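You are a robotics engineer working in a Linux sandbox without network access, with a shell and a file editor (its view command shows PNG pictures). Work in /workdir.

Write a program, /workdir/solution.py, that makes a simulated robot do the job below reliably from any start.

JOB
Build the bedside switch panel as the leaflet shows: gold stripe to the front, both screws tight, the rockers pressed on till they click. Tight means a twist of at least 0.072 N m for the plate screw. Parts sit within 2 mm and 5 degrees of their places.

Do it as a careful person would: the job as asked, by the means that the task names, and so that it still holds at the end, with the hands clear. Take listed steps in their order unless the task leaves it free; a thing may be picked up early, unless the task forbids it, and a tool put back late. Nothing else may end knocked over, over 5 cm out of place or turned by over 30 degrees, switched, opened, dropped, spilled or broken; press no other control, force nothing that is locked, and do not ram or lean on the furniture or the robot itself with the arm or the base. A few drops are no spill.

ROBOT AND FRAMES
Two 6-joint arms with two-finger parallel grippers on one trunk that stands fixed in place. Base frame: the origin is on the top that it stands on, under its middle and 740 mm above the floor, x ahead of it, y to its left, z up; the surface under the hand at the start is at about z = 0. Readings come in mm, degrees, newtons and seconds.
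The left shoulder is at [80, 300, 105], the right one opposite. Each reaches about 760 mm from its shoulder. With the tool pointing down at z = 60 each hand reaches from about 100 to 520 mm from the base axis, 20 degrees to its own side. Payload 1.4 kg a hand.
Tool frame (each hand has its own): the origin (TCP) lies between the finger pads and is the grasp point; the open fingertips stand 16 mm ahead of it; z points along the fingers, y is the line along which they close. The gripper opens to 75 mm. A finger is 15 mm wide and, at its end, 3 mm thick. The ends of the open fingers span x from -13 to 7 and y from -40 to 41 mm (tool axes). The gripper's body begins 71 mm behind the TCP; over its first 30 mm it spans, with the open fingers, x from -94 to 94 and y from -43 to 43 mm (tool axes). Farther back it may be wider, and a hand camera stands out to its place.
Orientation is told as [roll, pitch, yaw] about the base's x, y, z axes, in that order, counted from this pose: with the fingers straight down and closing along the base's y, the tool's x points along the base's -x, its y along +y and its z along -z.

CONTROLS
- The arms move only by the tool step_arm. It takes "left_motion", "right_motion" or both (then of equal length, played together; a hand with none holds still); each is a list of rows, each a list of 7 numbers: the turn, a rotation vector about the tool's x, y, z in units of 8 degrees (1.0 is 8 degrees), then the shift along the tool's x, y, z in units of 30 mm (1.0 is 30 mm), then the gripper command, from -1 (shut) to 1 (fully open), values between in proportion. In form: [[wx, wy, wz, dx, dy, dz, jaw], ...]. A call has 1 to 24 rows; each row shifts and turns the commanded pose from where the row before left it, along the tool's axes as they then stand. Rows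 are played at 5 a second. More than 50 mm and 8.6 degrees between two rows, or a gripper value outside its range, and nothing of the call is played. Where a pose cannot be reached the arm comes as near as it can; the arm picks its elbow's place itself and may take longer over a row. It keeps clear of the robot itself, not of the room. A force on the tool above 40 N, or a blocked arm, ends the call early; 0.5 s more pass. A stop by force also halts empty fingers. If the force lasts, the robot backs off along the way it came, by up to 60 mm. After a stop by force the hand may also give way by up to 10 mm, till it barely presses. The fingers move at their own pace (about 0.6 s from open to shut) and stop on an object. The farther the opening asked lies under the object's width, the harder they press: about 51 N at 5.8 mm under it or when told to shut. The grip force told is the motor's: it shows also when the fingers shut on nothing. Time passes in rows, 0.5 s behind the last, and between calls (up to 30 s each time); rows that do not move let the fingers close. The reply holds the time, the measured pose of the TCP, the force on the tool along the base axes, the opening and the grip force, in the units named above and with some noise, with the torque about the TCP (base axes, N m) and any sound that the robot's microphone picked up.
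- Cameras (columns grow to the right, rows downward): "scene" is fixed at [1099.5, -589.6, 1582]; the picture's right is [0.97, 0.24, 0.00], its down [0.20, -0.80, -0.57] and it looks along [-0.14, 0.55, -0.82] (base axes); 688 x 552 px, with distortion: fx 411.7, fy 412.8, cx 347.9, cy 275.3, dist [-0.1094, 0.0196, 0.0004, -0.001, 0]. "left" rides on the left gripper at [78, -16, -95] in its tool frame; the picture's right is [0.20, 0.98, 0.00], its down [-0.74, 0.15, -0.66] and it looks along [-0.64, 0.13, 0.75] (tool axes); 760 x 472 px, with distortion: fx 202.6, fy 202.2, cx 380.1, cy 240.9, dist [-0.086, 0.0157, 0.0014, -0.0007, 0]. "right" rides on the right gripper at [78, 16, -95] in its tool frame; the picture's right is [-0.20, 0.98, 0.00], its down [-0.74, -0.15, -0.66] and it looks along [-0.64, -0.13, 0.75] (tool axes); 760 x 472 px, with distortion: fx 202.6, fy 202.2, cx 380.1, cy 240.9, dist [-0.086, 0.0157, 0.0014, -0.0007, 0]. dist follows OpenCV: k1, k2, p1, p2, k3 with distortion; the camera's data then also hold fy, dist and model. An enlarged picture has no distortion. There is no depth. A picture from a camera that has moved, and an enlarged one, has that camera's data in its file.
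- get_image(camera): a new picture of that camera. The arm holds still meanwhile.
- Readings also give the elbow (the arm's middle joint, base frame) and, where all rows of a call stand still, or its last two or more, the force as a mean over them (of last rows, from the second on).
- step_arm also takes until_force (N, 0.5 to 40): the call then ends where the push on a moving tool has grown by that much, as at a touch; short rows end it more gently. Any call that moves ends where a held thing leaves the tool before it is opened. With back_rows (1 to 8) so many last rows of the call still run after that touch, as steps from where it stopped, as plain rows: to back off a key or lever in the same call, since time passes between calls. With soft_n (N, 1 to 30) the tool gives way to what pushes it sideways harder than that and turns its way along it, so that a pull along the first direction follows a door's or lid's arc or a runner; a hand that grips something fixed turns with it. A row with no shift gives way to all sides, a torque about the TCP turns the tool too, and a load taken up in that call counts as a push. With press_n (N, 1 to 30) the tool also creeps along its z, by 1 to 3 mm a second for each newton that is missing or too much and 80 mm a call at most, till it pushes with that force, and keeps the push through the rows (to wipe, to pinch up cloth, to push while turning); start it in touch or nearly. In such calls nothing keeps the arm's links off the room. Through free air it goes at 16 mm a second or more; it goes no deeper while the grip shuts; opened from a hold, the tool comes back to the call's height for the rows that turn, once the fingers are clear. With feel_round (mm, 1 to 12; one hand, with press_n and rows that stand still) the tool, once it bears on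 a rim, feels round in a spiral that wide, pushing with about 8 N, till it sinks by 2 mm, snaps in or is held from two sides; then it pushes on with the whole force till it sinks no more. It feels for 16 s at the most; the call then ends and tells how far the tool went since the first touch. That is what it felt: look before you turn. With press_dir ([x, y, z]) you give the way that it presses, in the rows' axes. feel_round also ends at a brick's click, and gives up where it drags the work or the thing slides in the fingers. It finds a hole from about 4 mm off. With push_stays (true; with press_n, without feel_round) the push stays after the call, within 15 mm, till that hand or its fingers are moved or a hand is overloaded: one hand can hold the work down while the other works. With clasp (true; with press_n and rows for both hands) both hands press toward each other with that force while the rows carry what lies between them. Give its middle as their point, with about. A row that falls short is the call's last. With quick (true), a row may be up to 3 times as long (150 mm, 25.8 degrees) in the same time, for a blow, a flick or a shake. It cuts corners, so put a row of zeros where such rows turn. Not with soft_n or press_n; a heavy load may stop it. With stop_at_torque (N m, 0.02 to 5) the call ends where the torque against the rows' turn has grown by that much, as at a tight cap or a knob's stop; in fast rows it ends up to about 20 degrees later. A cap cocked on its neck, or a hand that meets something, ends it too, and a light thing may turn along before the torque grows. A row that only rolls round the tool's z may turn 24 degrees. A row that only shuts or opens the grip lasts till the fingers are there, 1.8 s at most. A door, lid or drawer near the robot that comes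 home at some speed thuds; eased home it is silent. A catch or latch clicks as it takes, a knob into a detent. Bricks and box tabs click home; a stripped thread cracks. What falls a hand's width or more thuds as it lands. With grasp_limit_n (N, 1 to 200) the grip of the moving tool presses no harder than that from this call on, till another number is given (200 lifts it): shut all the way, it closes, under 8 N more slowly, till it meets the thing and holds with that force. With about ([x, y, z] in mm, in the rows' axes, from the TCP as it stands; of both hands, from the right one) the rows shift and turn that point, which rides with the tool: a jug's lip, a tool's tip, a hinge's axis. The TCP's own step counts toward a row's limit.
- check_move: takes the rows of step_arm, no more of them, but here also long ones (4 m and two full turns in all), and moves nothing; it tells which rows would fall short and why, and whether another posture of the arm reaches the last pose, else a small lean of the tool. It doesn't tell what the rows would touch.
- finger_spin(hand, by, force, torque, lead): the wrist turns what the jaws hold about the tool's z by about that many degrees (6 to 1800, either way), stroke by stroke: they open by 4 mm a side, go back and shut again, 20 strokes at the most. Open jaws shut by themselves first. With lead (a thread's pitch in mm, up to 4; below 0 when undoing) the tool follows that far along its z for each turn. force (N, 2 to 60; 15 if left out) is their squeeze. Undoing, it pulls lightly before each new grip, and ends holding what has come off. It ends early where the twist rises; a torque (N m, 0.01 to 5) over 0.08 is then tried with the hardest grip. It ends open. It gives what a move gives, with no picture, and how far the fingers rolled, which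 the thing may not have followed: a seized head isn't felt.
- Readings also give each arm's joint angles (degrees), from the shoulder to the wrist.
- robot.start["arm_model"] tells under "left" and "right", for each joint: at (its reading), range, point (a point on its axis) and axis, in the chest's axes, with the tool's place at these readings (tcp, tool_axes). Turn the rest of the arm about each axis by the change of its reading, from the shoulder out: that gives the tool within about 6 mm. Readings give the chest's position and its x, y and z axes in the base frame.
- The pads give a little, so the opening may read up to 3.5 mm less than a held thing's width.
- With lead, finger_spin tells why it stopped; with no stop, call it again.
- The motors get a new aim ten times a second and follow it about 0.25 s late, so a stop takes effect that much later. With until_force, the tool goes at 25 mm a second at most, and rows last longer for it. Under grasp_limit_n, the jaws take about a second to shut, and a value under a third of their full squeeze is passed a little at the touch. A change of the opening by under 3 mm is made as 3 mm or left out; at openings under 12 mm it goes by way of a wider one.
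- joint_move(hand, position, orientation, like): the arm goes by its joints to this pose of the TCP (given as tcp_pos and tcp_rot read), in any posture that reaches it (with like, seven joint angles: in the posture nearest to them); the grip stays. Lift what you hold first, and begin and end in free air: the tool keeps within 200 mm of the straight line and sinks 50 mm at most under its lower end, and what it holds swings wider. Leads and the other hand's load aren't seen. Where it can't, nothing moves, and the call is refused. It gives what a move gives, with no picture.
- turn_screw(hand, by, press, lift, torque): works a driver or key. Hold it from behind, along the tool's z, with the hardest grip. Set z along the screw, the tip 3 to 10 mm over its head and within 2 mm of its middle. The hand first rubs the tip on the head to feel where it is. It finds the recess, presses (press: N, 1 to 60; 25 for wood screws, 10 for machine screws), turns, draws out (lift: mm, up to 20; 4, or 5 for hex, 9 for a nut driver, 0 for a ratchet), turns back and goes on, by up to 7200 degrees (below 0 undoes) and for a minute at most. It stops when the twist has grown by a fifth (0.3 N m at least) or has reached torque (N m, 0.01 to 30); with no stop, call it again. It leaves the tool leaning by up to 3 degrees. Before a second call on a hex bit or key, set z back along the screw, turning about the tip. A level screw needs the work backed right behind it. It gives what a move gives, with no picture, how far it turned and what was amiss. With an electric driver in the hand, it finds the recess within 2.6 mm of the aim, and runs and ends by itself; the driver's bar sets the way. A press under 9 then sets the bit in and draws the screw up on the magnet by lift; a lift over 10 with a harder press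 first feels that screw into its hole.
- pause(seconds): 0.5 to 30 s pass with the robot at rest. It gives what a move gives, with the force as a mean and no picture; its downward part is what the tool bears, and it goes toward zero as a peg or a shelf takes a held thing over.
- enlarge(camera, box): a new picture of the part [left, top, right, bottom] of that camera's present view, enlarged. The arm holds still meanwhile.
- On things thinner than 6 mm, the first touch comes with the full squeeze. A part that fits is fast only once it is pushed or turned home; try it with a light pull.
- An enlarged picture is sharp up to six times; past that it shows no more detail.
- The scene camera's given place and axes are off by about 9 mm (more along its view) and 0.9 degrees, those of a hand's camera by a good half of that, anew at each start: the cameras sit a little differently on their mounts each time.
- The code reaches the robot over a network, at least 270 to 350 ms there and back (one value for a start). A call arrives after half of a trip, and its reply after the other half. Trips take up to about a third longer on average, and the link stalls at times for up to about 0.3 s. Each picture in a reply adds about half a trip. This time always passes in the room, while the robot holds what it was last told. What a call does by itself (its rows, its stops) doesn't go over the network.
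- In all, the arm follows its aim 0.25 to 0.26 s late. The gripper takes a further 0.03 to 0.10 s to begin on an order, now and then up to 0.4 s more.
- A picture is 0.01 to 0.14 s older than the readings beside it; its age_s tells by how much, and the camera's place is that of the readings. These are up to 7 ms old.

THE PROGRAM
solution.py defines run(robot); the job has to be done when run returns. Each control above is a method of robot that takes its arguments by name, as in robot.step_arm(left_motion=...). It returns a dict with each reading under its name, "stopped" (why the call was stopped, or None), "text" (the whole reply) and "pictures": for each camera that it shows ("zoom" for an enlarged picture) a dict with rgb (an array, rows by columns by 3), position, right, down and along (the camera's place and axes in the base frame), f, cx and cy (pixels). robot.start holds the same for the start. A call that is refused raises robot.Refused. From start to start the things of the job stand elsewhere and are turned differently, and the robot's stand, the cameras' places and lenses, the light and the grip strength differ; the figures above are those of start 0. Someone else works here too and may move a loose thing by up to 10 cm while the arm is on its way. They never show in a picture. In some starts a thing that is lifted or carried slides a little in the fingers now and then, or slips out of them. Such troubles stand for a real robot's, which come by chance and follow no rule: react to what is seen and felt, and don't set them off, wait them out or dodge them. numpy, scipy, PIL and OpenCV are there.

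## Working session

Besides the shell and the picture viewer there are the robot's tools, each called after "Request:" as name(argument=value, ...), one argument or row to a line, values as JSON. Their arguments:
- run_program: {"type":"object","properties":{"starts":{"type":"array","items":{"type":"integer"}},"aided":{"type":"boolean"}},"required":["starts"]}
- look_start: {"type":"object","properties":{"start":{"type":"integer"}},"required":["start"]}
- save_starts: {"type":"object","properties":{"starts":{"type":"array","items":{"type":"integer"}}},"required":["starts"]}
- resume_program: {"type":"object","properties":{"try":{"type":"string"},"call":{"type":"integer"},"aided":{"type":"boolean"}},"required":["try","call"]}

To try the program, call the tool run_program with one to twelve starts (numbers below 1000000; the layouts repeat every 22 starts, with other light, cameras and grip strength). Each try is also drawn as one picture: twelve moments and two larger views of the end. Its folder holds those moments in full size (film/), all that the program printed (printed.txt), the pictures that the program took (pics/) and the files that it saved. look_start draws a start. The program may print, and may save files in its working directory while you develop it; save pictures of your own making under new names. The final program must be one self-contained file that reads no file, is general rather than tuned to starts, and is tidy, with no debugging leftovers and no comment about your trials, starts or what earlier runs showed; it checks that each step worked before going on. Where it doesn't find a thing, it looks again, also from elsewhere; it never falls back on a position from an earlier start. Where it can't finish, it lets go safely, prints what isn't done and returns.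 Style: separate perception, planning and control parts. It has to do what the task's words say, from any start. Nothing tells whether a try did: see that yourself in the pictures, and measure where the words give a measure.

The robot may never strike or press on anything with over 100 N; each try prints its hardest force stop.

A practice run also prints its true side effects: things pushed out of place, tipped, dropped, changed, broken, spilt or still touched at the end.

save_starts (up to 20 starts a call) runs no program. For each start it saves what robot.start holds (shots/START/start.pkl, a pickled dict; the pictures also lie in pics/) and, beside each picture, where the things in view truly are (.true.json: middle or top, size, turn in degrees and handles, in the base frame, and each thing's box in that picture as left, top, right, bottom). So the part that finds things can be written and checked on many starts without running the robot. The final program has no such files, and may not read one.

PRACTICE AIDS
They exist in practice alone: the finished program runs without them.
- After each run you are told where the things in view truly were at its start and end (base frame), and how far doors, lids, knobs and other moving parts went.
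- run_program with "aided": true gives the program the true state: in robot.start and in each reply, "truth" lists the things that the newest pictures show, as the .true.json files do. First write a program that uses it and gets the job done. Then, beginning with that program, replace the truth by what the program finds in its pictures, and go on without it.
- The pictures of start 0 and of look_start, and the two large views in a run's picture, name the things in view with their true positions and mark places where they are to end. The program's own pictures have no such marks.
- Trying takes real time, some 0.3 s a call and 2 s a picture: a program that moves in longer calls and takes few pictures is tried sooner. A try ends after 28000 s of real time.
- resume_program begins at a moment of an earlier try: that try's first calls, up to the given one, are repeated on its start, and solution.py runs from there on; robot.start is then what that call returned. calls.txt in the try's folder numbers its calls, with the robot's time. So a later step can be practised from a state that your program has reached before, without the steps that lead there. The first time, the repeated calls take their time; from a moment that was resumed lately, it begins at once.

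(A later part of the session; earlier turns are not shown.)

```bash
cd /workdir; wc -l src/*.py; cat mkx.sh; cat mk.sh; ls
```

```text
   267 src/arm.py
   147 src/bench.py
   237 src/build.py
   178 src/calib.py
    41 src/devlog.py
   115 src/find.py
   180 src/geom.py
    90 src/job.py
   152 src/parts.py
   109 src/plan.py
   220 src/plan2.py
   114 src/plan3.py
   208 src/screw.py
   183 src/survey.py
   185 src/things.py
   351 src/vision.py
  2777 total
#!/bin/bash
# dev build (with logging): ./mkx.sh [extra files]
for f in geom vision parts things calib find plan plan2 plan3 arm bench survey build screw job devlog; do cat src/$f.py; done > solution.py; [ $# -gt 0 ] && cat "$@" >> solution.py
python3 lint.py; python3 -c "import solution"
#!/bin/bash
cat "$@" > solution.py
data
dev.py
ed.py
lint.py
mk.sh
mkx.sh
montage.py
pics
py
runs
shots
show.py
solution.py
src
start0
tmp
vis.py
```

```bash
cd /workdir; cat src/screw.py
```

```text
# ======================================================================================
# Control: the screws
# ======================================================================================


class Finisher(Builder):
    """Runs the screws in with the fingers."""

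    THREAD, PITCH = SHANK - (COVER_TOP - LEDGE), 0.8
    TIGHT, TOO_TIGHT = 0.072, 0.17

    def __init__(self, robot):
        super().__init__(robot)
        self.turns, self.twists = 0.0, []

    def sight_screw(self, arm, block, hole):
        """Where the tip of the screw in this hole of the block is, as the arm's camera sees it from here."""
        shape = Shape().add(BLOCK.shape)
        for at in self.scene.racked:
            shape.add(SCREW.shape, pose(at))
        for shift in (5, 12):
            shot = arm.look(apply(block.pose, np.vstack([BLOCK.corners_out(shift, shift + 2, 0), BLOCK.corners + 17 * Z])))
            fit = spot(arm.calibration, shot, shape, block.pose, shift, shift)
            self.robot.note('sight', kind=BLOCK.name, guess=block.pose, fit=fit.pose, support=fit.support, amount=fit.amount, camera=shot.camera, tool=arm.tool, width=arm.width) #dev
            if fit.support > 0.28 + shift / 200:
                break
        else:
            raise Trouble("the screws' block is not where it was")
        block.pose = level_pose(fit.pose, block.pose[2, 3])
        own = refine(SCREW.shape, pose(apply(fit.pose, hole)), shot.pictures, [0.5, 0.5] + [0.05] * 4, [(BLOCK.shape, fit.pose)], reach=1)
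        self.robot.note('sight', kind=SCREW.name, guess=pose(apply(fit.pose, hole)), fit=own.pose, support=own.support, amount=own.amount, camera=shot.camera, tool=arm.tool, width=arm.width) #dev
        return own.pose[:3, 3]

    def screw_in_hand(self, arm, held, shot):
        tool = shot.camera @ inv(arm.calibration.lens)
        fit = spot_held_screw(shot, tool, held)
        self.robot.note('held', kind=SCREW.name, guess=tool @ held, fit=fit.pose, support=fit.support, amount=fit.amount, camera=shot.camera, tool=tool, width=arm.width) #dev
        if not arm.holding:
            raise Trouble("the screw is not in the hand")
        return inv(tool) @ fit.pose if fit.support > 0.3 else held

    def take_screw(self, arm, grip):
        """Draw a screw out of its block and return its pose in the tool's frame."""
        scene, deeper, opening = self.scene, shifted(grip.pose, -2.5 * Z), 22
        if not scene.loose(BLOCK) or not scene.racked:
            raise Trouble("no screw is found")
        block, hole = scene.loose(BLOCK)[0], scene.racked[0]
        tip, obstacles = apply(block.pose, hole), scene.obstacles(hole)

        def room(yaw):
            poses = [flat_pose(*(tip + h * Z), yaw) @ deeper for h in (6, 30)]
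            return min(min(arm.kinematics.margin(T) - 4, arm.room(arm.calibration.joints(T), obstacles, opening), 9) for T in poses)

        yaw = max(range(-180, 180, 10), key=lambda yaw: room(yaw) - abs(yaw) / 100)
        self.robot.note('screwpick', yaw=yaw, room=room(yaw)) #dev
        self.use(arm).opening = opening
        arm.travel(shifted(flat_pose(*tip, yaw) @ deeper, 28 * Z), scene.obstacles())
        T = flat_pose(*self.sight_screw(arm, block, hole), yaw)
        arm.land(T @ deeper, shifted(T @ deeper, 12 * Z), TIP, (1.2, 1.0))
        if not self.grip_head(arm):
            scene.racked = scene.racked[::-1] if len(scene.racked) > 1 else [other for other in BLOCK_HOLES if other is not hole]
            raise Trouble("the screw was not gripped")
        held = inv(arm.tool) @ T
        held[1, 3] = 0
        arm.take(hole)
        arm.carry(SCREW, held)
        arm.glide(shifted(arm.tool, 30 * Z), 8)
        return self.screw_in_hand(arm, held, arm.look(apply(arm.tool @ held, SCREW.corners_out(8, 8, 4))))

    @staticmethod
    def grip_head(arm):
        arm.fingers(0)
        return abs(arm.width - 2 * HEAD + 0.8) < 2.0

    def see_hole(self, arm, seat, hole, shift, held=None):
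        """A picture of the cover round a screw's seat, and that seat's pose in it; `hole` is the pose expected."""
        near = apply(hole, [(-np.sign(seat[0, 3]) * x, y, SHANK) for x in (-18, 32) for y in both(44)])
        others = [] if held is None else [(SCREW.shape, arm.tool @ held)]
        shape = Shape().add(self.scene.assembly_shape(only=COVER), inv(seat))
        for reach in (shift, 12):
            shot = arm.look(np.vstack([near] + [apply(T, SCREW.corners) for _, T in others]))
            fit = spot(arm.calibration, shot, shape, hole, reach, reach / 4 + 0.5, others)
            self.robot.note('seat', kind=SCREW.name, guess=hole, fit=fit.pose, support=fit.support, amount=fit.amount, camera=shot.camera, tool=arm.tool, width=arm.width, held=held, seat=seat, inside=[(COVER.name, COVER.seats[0])]) #dev
            if fit.support > 0.45:
                return shot, fit.pose
        raise Trouble("the cover is not where it was")

    def start_screw(self, arm, seat, spin, held):
        """Lower a held screw through the cover and the grid onto its thread; returns the seat's pose as the arm sees it."""
        def over(height):
            return flat_pose(*(hole[:3, 3] + height * Z), spin.first) @ inv(held)

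        def height():
            return (arm.tool @ held)[2, 3] - hole[2, 3]

        for attempt in range(3):
            hole = self.scene.box @ seat
            arm.travel(arm.over(over(SHANK), 16), self.scene.obstacles(arm.taken[0]))
            try:
                hole = self.see_hole(arm, seat, hole, 5, held)[1]
                break
            except Trouble:
                self.see_box(arm, 15, 6)
        for attempt in range(20):
            arm.land(over(SHANK + 3), over(SHANK + 11), held[:3, 3], (0.9, 1.2))
            shot, hole = self.see_hole(arm, seat, hole, 1.5, held)
            held = self.screw_in_hand(arm, held, shot)
            log = [(arm.tool @ held)[:3, 3] - hole[:3, 3]] #dev
            arm.glide(over(SHANK - 4), 3)
            log.append((arm.tool @ held)[:3, 3] - hole[:3, 3]) #dev
            if height() > SHANK - 2.2:
                # The tip rests on the cover, which shows how far along the line of sight it truly is.
                shot, hole = self.see_hole(arm, seat, hole, 1.5, held)
                ray = (arm.tool @ held)[:3, 3] - shot.camera[:3, 3]
                slide = 0.7 * np.clip(SHANK - height(), -2, 2) * ray / ray[2]
                held = self.screw_in_hand(arm, inv(arm.tool) @ shifted(arm.tool @ held, slide), shot)
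                log += [slide, (arm.tool @ held)[:3, 3] - hole[:3, 3]] #dev
                self.robot.note('insert', kind=SCREW.name, log=np.array(log), short=-1) #dev
                continue
            for force in (0, 1.0, 1.8):
                if force:
                    arm.bear([(force * np.cos(a), force * np.sin(a), -2.5) for a in np.radians(range(0, 721, 45))] + [-2 * Z], held[:3, 3])
                arm.glide(over(self.THREAD - 3), 3)
                log.append((arm.tool @ held)[:3, 3] - hole[:3, 3]) #dev
                if height() < self.THREAD + 2.2:
                    self.robot.note('insert', kind=SCREW.name, log=np.array(log), short=0) #dev
                    return hole
            self.robot.note('insert', kind=SCREW.name, log=np.array(log), short=-2) #dev
        raise Trouble("the screw does not find its hole")

    def screw_height(self, arm, seat, hole):
        """How far a screw's head stands above the cover, and its seat's pose as the arm sees it."""
        shot, hole = self.see_hole(arm, seat, hole, 1.5)
        fit = locate(SCREW.shape, pose(hole[:3, 3] + 4 * Z), shot.pictures, lattice(x=(0.5, 0.5), y=(0.5, 0.5), z=(6, 0.5)), 0.5,
                     [0.4, 0.4, 5, 0.05, 0.05, 0.05], [(COVER.shape, hole @ inv(seat) @ COVER.seats[0])])
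        self.robot.note('check', kind=SCREW.name, guess=pose(hole[:3, 3]), fit=fit.pose, support=fit.support, amount=fit.amount, camera=shot.camera, tool=arm.tool, width=arm.width) #dev
        return fit.pose[2, 3] - hole[2, 3], hole

    @staticmethod
    def sweep(arm, spin, point, angles, push=0.0, **options):
        path = [arm.calibration.joints(spin.tool(point, turned)) for turned in np.linspace(*angles, 15)[1:]]
        return arm.drive(path, 38, [arm.bias(-push * Z, TIP, q) for q in path] if push else None, **options)

    def stroke(self, arm, spin, point):
        """Grip a screw's head, turn it, note the wrist's twist, open and go back; returns the turns made."""
        if arm.opening:
            miss = arm.miss(spin.tool(point), TIP)[:3]
            if np.hypot(*miss[:2]) > 2 or abs(miss[2]) > 1.2:
                arm.land(spin.tool(point), spin.tool(point + 7 * Z), TIP, (1.5, 1.0))
            if not self.grip_head(arm):
                self.robot.note('misgrip', width=arm.width) #dev
                arm.release(spin.OPEN, 12)
                return 0.0
        done = self.sweep(arm, spin, point, (0, spin.sweep), 2.5, stop_at_torque=self.TOO_TIGHT)
        angle = wrap(spin.first - yaw_of(arm.tool @ inv(spin.grip.pose)) - 90) + 90
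        if done:
            self.twists.append(abs(arm.lag[5]) * Arm.STIFFNESS[5])
        elif self.twists and "torque" in (arm.stopped or ""):
            self.twists.append(np.median(self.twists) + 1.2 * self.TIGHT)
        r = self.robot._last #dev
        self.robot.note('stroke', turned=angle, turns=self.turns + angle / 360, tip=(arm.tool @ inv(spin.grip.pose))[:3, 3] - point, lag=arm.lag[5], torque=r['left_torque'][2] * 100, grip=r['left_grasp_force'], width=arm.width) #dev
        arm.fingers(spin.OPEN)
        if not done:
            arm.glide(shifted(arm.tool, 12 * Z))
            arm.resume()
        self.sweep(arm, spin, point + (0.5 if done else 12) * Z, (angle, 0))
        return angle / 360

    def firm(self):
        """Whether the whole thread has been run down and the last strokes met a twist beyond that of the free ones."""
        spare = self.turns - self.THREAD / self.PITCH
        if spare < -0.25 or not self.twists:
            return False
        rise = np.array(self.twists[-2:]) - np.median(self.twists)
        return rise.min() > self.TIGHT or rise[-1] > 1.8 * self.TIGHT or spare > 2

    def tighten(self, arm, seat, hole, spin):
        """Turn a screw till it is firm and its head is seen to be down."""
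        height = max(self.THREAD - self.PITCH * self.turns, 0)
        for count in range(int(14 * 360 / spin.sweep)):
            turns = self.stroke(arm, spin, hole[:3, 3] + max(height - 2.5, 0.3) * Z)
            self.turns, height = self.turns + turns, height - self.PITCH * turns
            if count % 3 == 0 or not turns or self.firm():
                seen, hole = self.screw_height(arm, seat, hole)
                if self.firm() and seen < min(self.turns - 4.8, 3.5):
                    return
                height = np.clip(seen - 2, height, 10)
        raise Trouble("the screw does not come tight")

    def fit_screw(self, arm, seat):
        scene = self.scene
        spin = best_spinning(scene, arm, seat)
        if spin is None:
            raise Trouble("the screw's hole is out of reach")
        self.robot.note('spin', lean=spin.grip.lean, first=spin.first, sweep=spin.sweep, give=scene.give) #dev
        if scene.seated_at(seat):
            self.use(arm).opening = spin.OPEN
            arm.travel(arm.over(spin.tool((scene.box @ seat)[:3, 3]), 25), scene.obstacles())
            hole = self.see_hole(arm, seat, scene.box @ seat, 5)[1]
        else:
            hole, screw = self.start_screw(arm, seat, spin, self.take_screw(arm, spin.grip)), Thing(SCREW, None)
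            scene.racked.remove(arm.taken[0])
            scene.things.append(screw)
            screw.seat, arm.taken, arm.load, self.turns, self.twists = seat, None, NO_LOAD, 0.0, []
        self.tighten(arm, seat, hole, spin)
        arm.release(spin.OPEN, 20)
```

```bash
cd /workdir; cat src/arm.py src/bench.py
```

```text
# ======================================================================================
# Control: one arm with its camera
# ======================================================================================


class Trouble(Exception):
    """A step did not go as it should."""


MISHAPS = Trouble, ArithmeticError, LookupError, ValueError
MISHAPS = (Exception,) #dev


class Shot:
    """Pictures taken from one posture of an arm."""

    def __init__(self, q, lag, pictures):
        self.q, self.lag, self.pictures, self.camera = q, lag, pictures, None


class Arm:
    """Moves in true poses: it allows for the calibration and leads each joint through its friction."""

    FRICTION = np.array([[0.4, 0.42, 0.45, 0.85, 0.8, 0.85], [0, 0.115, 0.11, 0, 0, 0]])  # degrees, and more for each N m
    STIFFNESS = np.radians([80.0, 80.0, 80.0, 10.0, 10.0, 10.0])
    LEAST_STEP = np.array([0.08, 0.08, 0.15, 0.05, 0.07, 0.12])

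    def __init__(self, robot, side):
        self.robot, self.side = robot, side
        self.kinematics = Kinematics(side)
        self.body, self.snaps, self.leant = Body(self.kinematics), 0, False
        self.note(robot.start)
        self.frame = Picture(robot.start["pictures"][side])
        self.calibration = Calibration(self.kinematics, inv(self.kinematics.forward(self.q)) @ self.frame.told)
        self.survey = Survey(self.calibration)
        self.command, self.in_step, self.opening = self.q, False, self.width
        self.trim = np.zeros((2, 6))
        self.taken, self.load, self.strain = None, NO_LOAD, np.zeros(6)

    def note(self, reply):
        def reading(name):
            return reply[f"{self.side}_{name}"]
        self.q = self.kinematics.inverse(reading_pose(reading("tcp_pos"), reading("tcp_rot")))[0]
        self.width, self.posture = reading("width"), list(reading("joint angles"))
        self.force = np.array(reading("wrist_force")) #dev
        self.stopped, text = reply.get("stopped"), reply.get("text", "")
        self.fell_short = "out of reach" in text
        self.snaps += any("snap" in line or "click" in line for line in text.splitlines() if line.startswith("heard"))
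        self.leant |= "leant on" in text

    @property
    def lag(self):
        return self.command - self.q

    @property
    def tool(self):
        return self.calibration.tool(self.q, self.lag)

    def leads(self, q):
        """How far the command must lead each joint to move it backward, and forward."""
        return self.trim + np.outer((-1, 1), self.FRICTION[0] + self.FRICTION[1] * np.abs(self.kinematics.gravity(q)))

    def room(self, q, obstacles, width, load=None):
        """The arm's clearance at these joint readings."""
        true = q + self.calibration.error(q, np.zeros(6))
        return self.body.clearance(true, width, obstacles, self.load if load is None else load, self.calibration.seat)

    def reaches(self, T, obstacles, width, rise=0.0, spare=0.0, load=None):
        """Whether the tool can stand at T, and `rise` above it, with some room to spare."""
        back, offsets = inv(self.calibration.seat), self.calibration.values[0]
        postures = []
        for dz in {0.0, rise}:
            q, left = self.kinematics.inverse(back @ shifted(T, (0, 0, dz)))
            low, high = Kinematics.LOW + np.maximum(offsets, 0), Kinematics.HIGH + np.minimum(offsets, 0)
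            if min((q - low).min(), (high - q).min(), (left - 8.0) * 0.7) < 2.0 + spare:
                return False
            postures.append(q)
        load = self.load if load is None else load
        return all(self.body.clearance(q, width, obstacles, load, self.calibration.seat) > spare for q in postures)

    # ---- pictures

    def aim(self, shot):
        """Place a shot's pictures by the present calibration."""
        tool = self.calibration.tool(shot.q, shot.lag)
        shot.camera = tool @ self.calibration.lens
        for picture in shot.pictures:
            picture.pose, picture.hidden_by = shot.camera, [(hand_shape(max(self.width, 0)), tool)]
        return shot

    def look(self, *regions):
        """One picture for each region: an enlargement round its points, or the whole view for None."""
        pictures = []
        self.frame.pose = self.tool @ self.calibration.lens
        for points in regions:
            if points is None:
                data = self.robot.get_image(camera=self.side)["pictures"][self.side]
            else:
                uv = self.frame.project(points)
                low = np.clip(uv.min(0) - 3, 0, self.frame.size - 40)
                high = np.clip(uv.max(0) + 3, low + 40, self.frame.size)
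                data = self.robot.enlarge(camera=self.side, box=[int(v) for v in (*low, *high)])["pictures"]["zoom"]
            pictures.append(Picture(data))
        self.q = self.kinematics.inverse(pictures[-1].told @ inv(self.calibration.mount))[0]
        return self.aim(Shot(self.q, self.lag, pictures))

    # ---- commands

    def resume(self):
        """Make the commanded pose known again; the hand must be in free air."""
        if not self.in_step:
            self.command, self.in_step = np.clip(self.q, Kinematics.LOW + 2, Kinematics.HIGH - 2), True
            T = self.kinematics.forward(self.command)
            try:
                self.note(self.robot.joint_move(hand=self.side, position=T[:3, 3].tolist(),
                                                orientation=reading_angles(T).tolist(), like=self.posture))
            except self.robot.Refused:
                self.command, self.in_step = self.q, False

    def send(self, commands, **options):
        """Play commanded joint angles, one row each or as many as their step needs. False if it was stopped."""
        rows, last = [], self.command
        for q in np.clip(commands, Kinematics.LOW + 1, Kinematics.HIGH - 1):
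            a, b = self.kinematics.forward(last), self.kinematics.forward(q)
            v = twist(inv(a) @ b)
            count = int(max(np.linalg.norm(v[:3]) / 46, np.linalg.norm(v[3:]) / 8.2)) + 1
            for i in range(count):
                v = twist(inv(blend(a, b, i / count)) @ blend(a, b, (i + 1) / count))
                rows.append([*(v[3:] / 8).tolist(), *(v[:3] / 30).tolist(), float(np.clip(self.opening / 37.5 - 1, -1, 1))])
            last = q
        for part in np.array_split(np.array(rows), -(-len(rows) // 24)):
            self.note(self.robot.step_arm(**{f"{self.side}_motion": part.tolist()}, **options))
            if self.stopped or self.fell_short:
                self.command, self.strain, self.in_step = self.q, np.zeros(6), False
                return False
        self.command = last
        return True

    def drive(self, path, speed, strains=None, **options):
        """Follow joint angles at about `speed` mm a row, slowing toward the end; `strains` lead them against a load."""
        loaded = strains is not None
        strains = np.broadcast_to(strains if loaded else 0.0, np.shape(path))
        path, strains = np.vstack([self.q, path]), np.vstack([strains[:1], strains])
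        length = row_cost(self.kinematics, path)
        marks, step = [length[-1]], min(speed, 2.0)
        while marks[-1] > step:
            marks.append(marks[-1] - step)
            step = min(speed, 2.2 * step, max(marks[-1] / 1.6, 6.0))
        leads = self.leads(path[-1])
        lead = np.clip(self.lag - self.strain, *leads)
        at, commands, run, before = self.q.copy(), [], np.zeros(6), self.strain
        for i, mark in enumerate(marks[::-1]):
            q = np.array([np.interp(mark, length, column) for column in path.T])
            step = (q - at) * (np.abs(q - at) > self.LEAST_STEP)
            lead = np.where(step == 0, lead, leads[(step > 0) * 1, range(6)])
            run = np.where(step * run < 0, step, run + step)
            at = np.where(np.abs(run) > self.LEAST_STEP, q, at)
            self.strain = np.array([np.interp(mark, length, column) for column in strains.T])
            fading = max(0.0, 1 - (i + 1) / min(3, len(marks)))
            commands.append(at + lead + self.strain + fading * (before - self.strain))
        done = self.send(commands + commands[-1:], **options)
        for j in np.flatnonzero((done and not loaded) & (np.abs(run) > 1.5) & (np.abs(self.lag - lead) < 0.6)):
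            self.trim[int(run[j] > 0), j] += 0.25 * (self.lag[j] - lead[j])
        return done

    def travel(self, T, obstacles, speed=36.0):
        """Go to a pose through free air."""
        for attempt in range(3):
            self.resume()
            way = find_way(self.q, self.calibration.joints(T), lambda q: self.room(q, obstacles, max(self.width, self.opening)))
            if way is None:
                raise Trouble(f"the {self.side} arm has no free way")
            if self.drive(way, speed):
                return
            if self.stopped:
                break
        raise Trouble(f"the {self.side} arm {self.stopped or 'falls short'}")

    def over(self, T, height):
        """The pose over T, by this height or as near to it as the arm reaches."""
        kinematics = self.kinematics
        while height > 10 and kinematics.margin(kinematics.forward(self.calibration.joints(shifted(T, height * Z)))) < 2.2:
            height -= 2
        return shifted(T, height * Z)

    def glide(self, T, speed=8.0, push=None, **options):
        """Go straight to a pose; `push` is a force to give on the way and the point of the tool that gives it."""
        here = self.calibration.tool(self.q)
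        count = int(np.linalg.norm(T[:3, 3] - here[:3, 3]) / 8) + 2
        way = np.array([self.calibration.joints(blend(here, T, t)) for t in np.linspace(0, 1, count)])
        return self.drive(way[1:], speed, push and [self.bias(*push, q) for q in way[1:]], **options)

    def land(self, T, start, point, within):
        """Go from `start` to a pose in free air, and over again till a point of the tool is this close (sideways, in height)."""
        aim = T
        for attempt in range(4):
            self.glide(start, 12)
            self.resume()
            self.glide(aim, 6)
            miss = self.miss(T, point)[:3]
            self.robot.note('land', miss=miss) #dev
            if np.hypot(*miss[:2]) < within[0] + 0.3 * attempt and abs(miss[2]) < within[1] + 0.3 * attempt:
                break
            aim = shifted(aim, 0.7 * miss)

    def miss(self, T, point):
        """Shift of a point of the tool, and turn, that are still to go."""
        here = self.tool
        return np.r_[apply(T, point) - apply(here, point), rotvec(T[:3, :3] @ here[:3, :3].T)]

    def jacobian(self, point, q=None):
        q = self.q if q is None else q
        pivots, axes, tool = self.kinematics.frames(q + self.calibration.error(q, self.lag))
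        return turning(pivots, axes, apply(tool, point))

    def bias(self, load, point, q=None):
        """How far the command must lead the joints for a point of the tool to give this force (and moment, N mm)."""
        J = self.jacobian(point, q)
        return (J[:3] * 180 / np.pi).T @ load[:3] / 1000 / self.STIFFNESS + J[3:len(load)].T @ load[3:] / 1000 / self.STIFFNESS

    def give(self, direction):
        """Millimetres that the fingertips give way along a direction for each newton."""
        return direction @ self.jacobian(TIP)[:3] @ self.bias(direction, TIP)

    def bear(self, forces, point):
        """Give these forces, one a row, with a point of the tool that is in touch or nearly."""
        strains, (back, forth) = [self.bias(np.array(force, float), point) for force in forces], self.leads(self.q)
        leads = [np.where(s > 0, forth, -back) * np.tanh(s / 0.7) for s in strains]
        self.strain = strains[-1]
        return self.send([self.q + s + lead for s, lead in zip(strains, leads)])

    def shove(self, way, directions, force, most, halt):
        """Take the fingertips through seven poses against a drag of about `force`, giving at `most` so much and halting
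        halfway if asked. Returns the drag as felt, or None if they did not get there."""
        done = 0
        for stop in (3, 6, 6, 6) if halt else (6, 6, 6):
            path = [self.calibration.joints(T) for T in way[min(done, stop):stop + 1]]
            if not self.drive(path, 10, [self.bias(force * directions[stop], TIP, q) for q in path]):
                break
            short, done = self.miss(way[stop], TIP)[:3] @ directions[stop], stop + 1
            force = np.clip(force + 0.9 * short / self.give(directions[stop]), 0, most)
            if stop == 6 and short < 2.5:
                return force
        return None

    def fingers(self, opening):
        self.opening = opening
        self.send([self.command] * 2)

    def take(self, thing):
        """Note that the fingers have just shut on a thing, and where."""
        self.taken = thing, self.tool, self.width

    @property
    def holding(self):
        return self.taken is not None and self.width > min(self.taken[2] - 1.5, 3)

    def carry(self, kind, held):
        self.load = np.c_[apply(held, kind.skin), np.full(len(kind.skin), 2.0)]

    def release(self, opening, rise=30):
        """Open the fingers and lift them clear."""
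        self.fingers(min(opening, 75))
        self.taken, self.load = None, NO_LOAD
        self.glide(self.over(self.tool, rise), 12)


# ======================================================================================
# Control: looking at the box and moving it
# ======================================================================================


class Bench:
    """Both arms and the table."""

    REST = np.array([-4.0, 8.0, 78.0, 72.0, 90.0, 0.0])
    YARD = ((340, 640), (-200, 200))

    def __init__(self, robot):
        self.robot, self.scene, self.yard = robot, Scene(), None
        self.arms = self.left, self.right = Arm(robot, "left"), Arm(robot, "right")
        self.active, self.friction, self.leaflets = None, Pushes.DRAG, {}

    def use(self, arm):
        """Clear the table for this arm, whose commanded pose may have changed while the other one worked."""
        if self.active not in (None, arm):
            self.park(self.active)
        arm.in_step &= self.active is arm
        self.active, self.scene.leaflet = arm, self.leaflets[arm.side]
        return arm

    def park(self, arm):
        arm.travel(arm.calibration.tool(self.REST), self.scene.obstacles())

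    def warily(self, plan, gives=Scene.GIVES):
        """What `plan` finds with the most room kept to the leaflet, or None."""
        for self.scene.give in gives:
            found = plan()
            if found:
                return found
        return None

    def face(self, arm, points, distances, skip=0):
        """Take the hand to where its camera sees these points well."""
        obstacles = self.scene.obstacles()
        for T in viewpoints(arm.calibration, arm.frame, arm.q, points, distances):
            if arm.reaches(T, obstacles, max(arm.width, arm.opening), spare=6):
                skip -= 1
                if skip < 0:
                    return arm.travel(T, obstacles)
        raise Trouble("there is no place to look from")

    def see_box(self, arm, shift, turn, guesses=()):
        """Find the box again: within `shift` mm and `turn` degrees of where it should be or of other guesses, else anywhere."""
        scene, shape = self.scene, self.scene.assembly_shape()
        offsets = lattice(x=(shift, 3), y=(shift, 3), z=(3, 3), yaw=(turn, 1.5))

        def candidates(pictures):
            yield from (scene.box, *guesses)
            for T in scan(shape, pictures, self.YARD, 0, 5, 4):
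                yield flat_pose(*T[:3, 3], yaw_of(scene.box) + wrap(yaw_of(T) - yaw_of(scene.box), 180))

        for attempt in range(4):
            rim = apply(scene.box, [(x, y * (1 + attempt), 40) for x in np.linspace(-140, 140, 7) for y in both(56)])
            self.face(self.use(arm), rim, (190, 240, 300), skip=8 * attempt)
            shot = arm.look(None)
            for guess in candidates(shot.pictures):
                fit = locate(shape, guess, shot.pictures, offsets, 2.5, [shift, shift, 3, 0.7, 0.7, turn])
                self.robot.note('box', guess=scene.box, fit=fit.pose, support=fit.support, amount=fit.amount) #dev
                if fit.support > 0.6 - 0.02 * attempt and fit.amount > 40:
                    key = object()
                    arm.survey.add(key, 0.0, shot, fit)
                    arm.survey.adjust()
                    scene.box = level_pose(arm.survey.places[key], 0)
                    return
        raise Trouble("the box is not to be seen")

    def push(self, push):
        """Make one push with shut fingers and see what came of it; False if no arm can make it."""
        scene, pushes = self.scene, self.yard.pushes
        length, first = pushes.length[push], scene.box
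        last = placed(carried(state_of(first), pushes.result[push]))
        stroke = self.warily(lambda: self.yard.stroke_for(push, last), Scene.GIVES[:3])
        if not stroke:
            return False
        arm, way, normals = stroke
        start = shifted(way[0], -8 * normals[0])
        self.use(arm).opening = 0
        arm.travel(shifted(start, 30 * Z), scene.obstacles())
        arm.glide(start, 14)
        share = 1 / np.hypot(1, pushes.lever[push] / pushes.SPIN)
        felt = arm.shove(way, normals, 0.8 * self.friction * share, 20, length > 50)
        if felt is not None:
            self.friction += 0.4 * (felt / share - self.friction)
        away = shifted(pose(arm.tool[:3, 3], way[-1][:3, :3]), -8 * normals[-1])
        arm.glide(away, 12)
        arm.glide(shifted(away, 30 * Z), 20)
        self.robot.note('push', before=first, after=last, side=arm.side, length=length, give=scene.give) #dev
        scene.box = last
        self.see_box(arm, 10 + 0.12 * length, 4 + 0.05 * length, [blend(first, last, t) for t in (0.66, 0.33, 0)])
        return True

    def drag(self, station):
        """Pinch a wall of the open box and draw it toward a station, as far as one grip allows; False if no arm can."""
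        scene, opening = self.scene, WALL + 12
        route = self.yard.route(state_of(scene.box), station.state)
        hold = self.warily(lambda: self.yard.hold_for(route, opening), Scene.GIVES[1:4])
        if not hold:
            return False
        arm, grip, count = hold
        self.use(arm).opening = opening
        arm.travel(arm.over(scene.box @ grip.pose, 35), scene.obstacles())
        arm.glide(scene.box @ grip.pose, 12)
        arm.fingers(0)
        held = inv(arm.tool) @ scene.box
        first = scene.box #dev
        stops = [*range(5, count - 3, 8), count - 1] if abs(arm.width - WALL) < 2.5 else []
        for begin, end in zip([0] + stops + stops[-1:] * 2, stops + stops[-1:] * 2):
            state = state_of(arm.tool @ held)
            if begin == end and np.linalg.norm(wrap(route[end] - state) * (1, 1, 2)) < 5:
                break
            states = np.vstack([state, route[min(begin + 1, end):end + 1]])
            path = [arm.calibration.joints(placed(s) @ inv(held)) for s in states[1:]]
            loads = [friction(a, b) for a, b in zip(states, states[1:])]
            if not arm.drive(path, 10, [arm.bias(self.friction * load, held[:3, 3], q) for load, q in zip(loads, path)]):
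                break
            short = wrap(route[end] - state_of(arm.tool @ held))
            gives = arm.jacobian(held[:3, 3]) @ arm.bias(loads[-1], held[:3, 3])
            work = loads[-1][[0, 1, 5]] * (1, 1, np.pi / 180)
            self.friction = np.clip(self.friction + 0.6 * (work @ short) / (work @ gives[[0, 1, 5]]), 3, 20)
        scene.box = placed(state_of(arm.tool @ held))
        self.robot.note('drag', before=first, after=scene.box, goal=route[count - 1], side=arm.side, width=arm.width, count=(count, len(route)), give=scene.give) #dev
        arm.glide(arm.tool)
        arm.release(opening, 35)
        self.see_box(arm, 18, 9)
        return True

    def move_box(self, place, slack):
        """Bring the box to a station, unless it lies within `slack` times that station's play."""
        barred, pushes = [], self.yard.pushes
        for moves in range(40):
            state, station = state_of(self.scene.box), Station(self.yard, *place)
            if station.miss(state) < (min(slack, 1) + moves / 50 if moves else slack):
                return
            if self.scene.holds(COVER) or not self.drag(station):
                push = self.yard.plan(state, station.miss, barred)
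                if push is None:
                    break
                alike = (pushes.point == pushes.point[push]).all(1) & (pushes.length >= pushes.length[push])
                barred = [] if self.push(push) else barred + list(np.flatnonzero(alike))
        if station.miss(state) > 2:
            raise Trouble("the box can't be brought to where it is needed")
```

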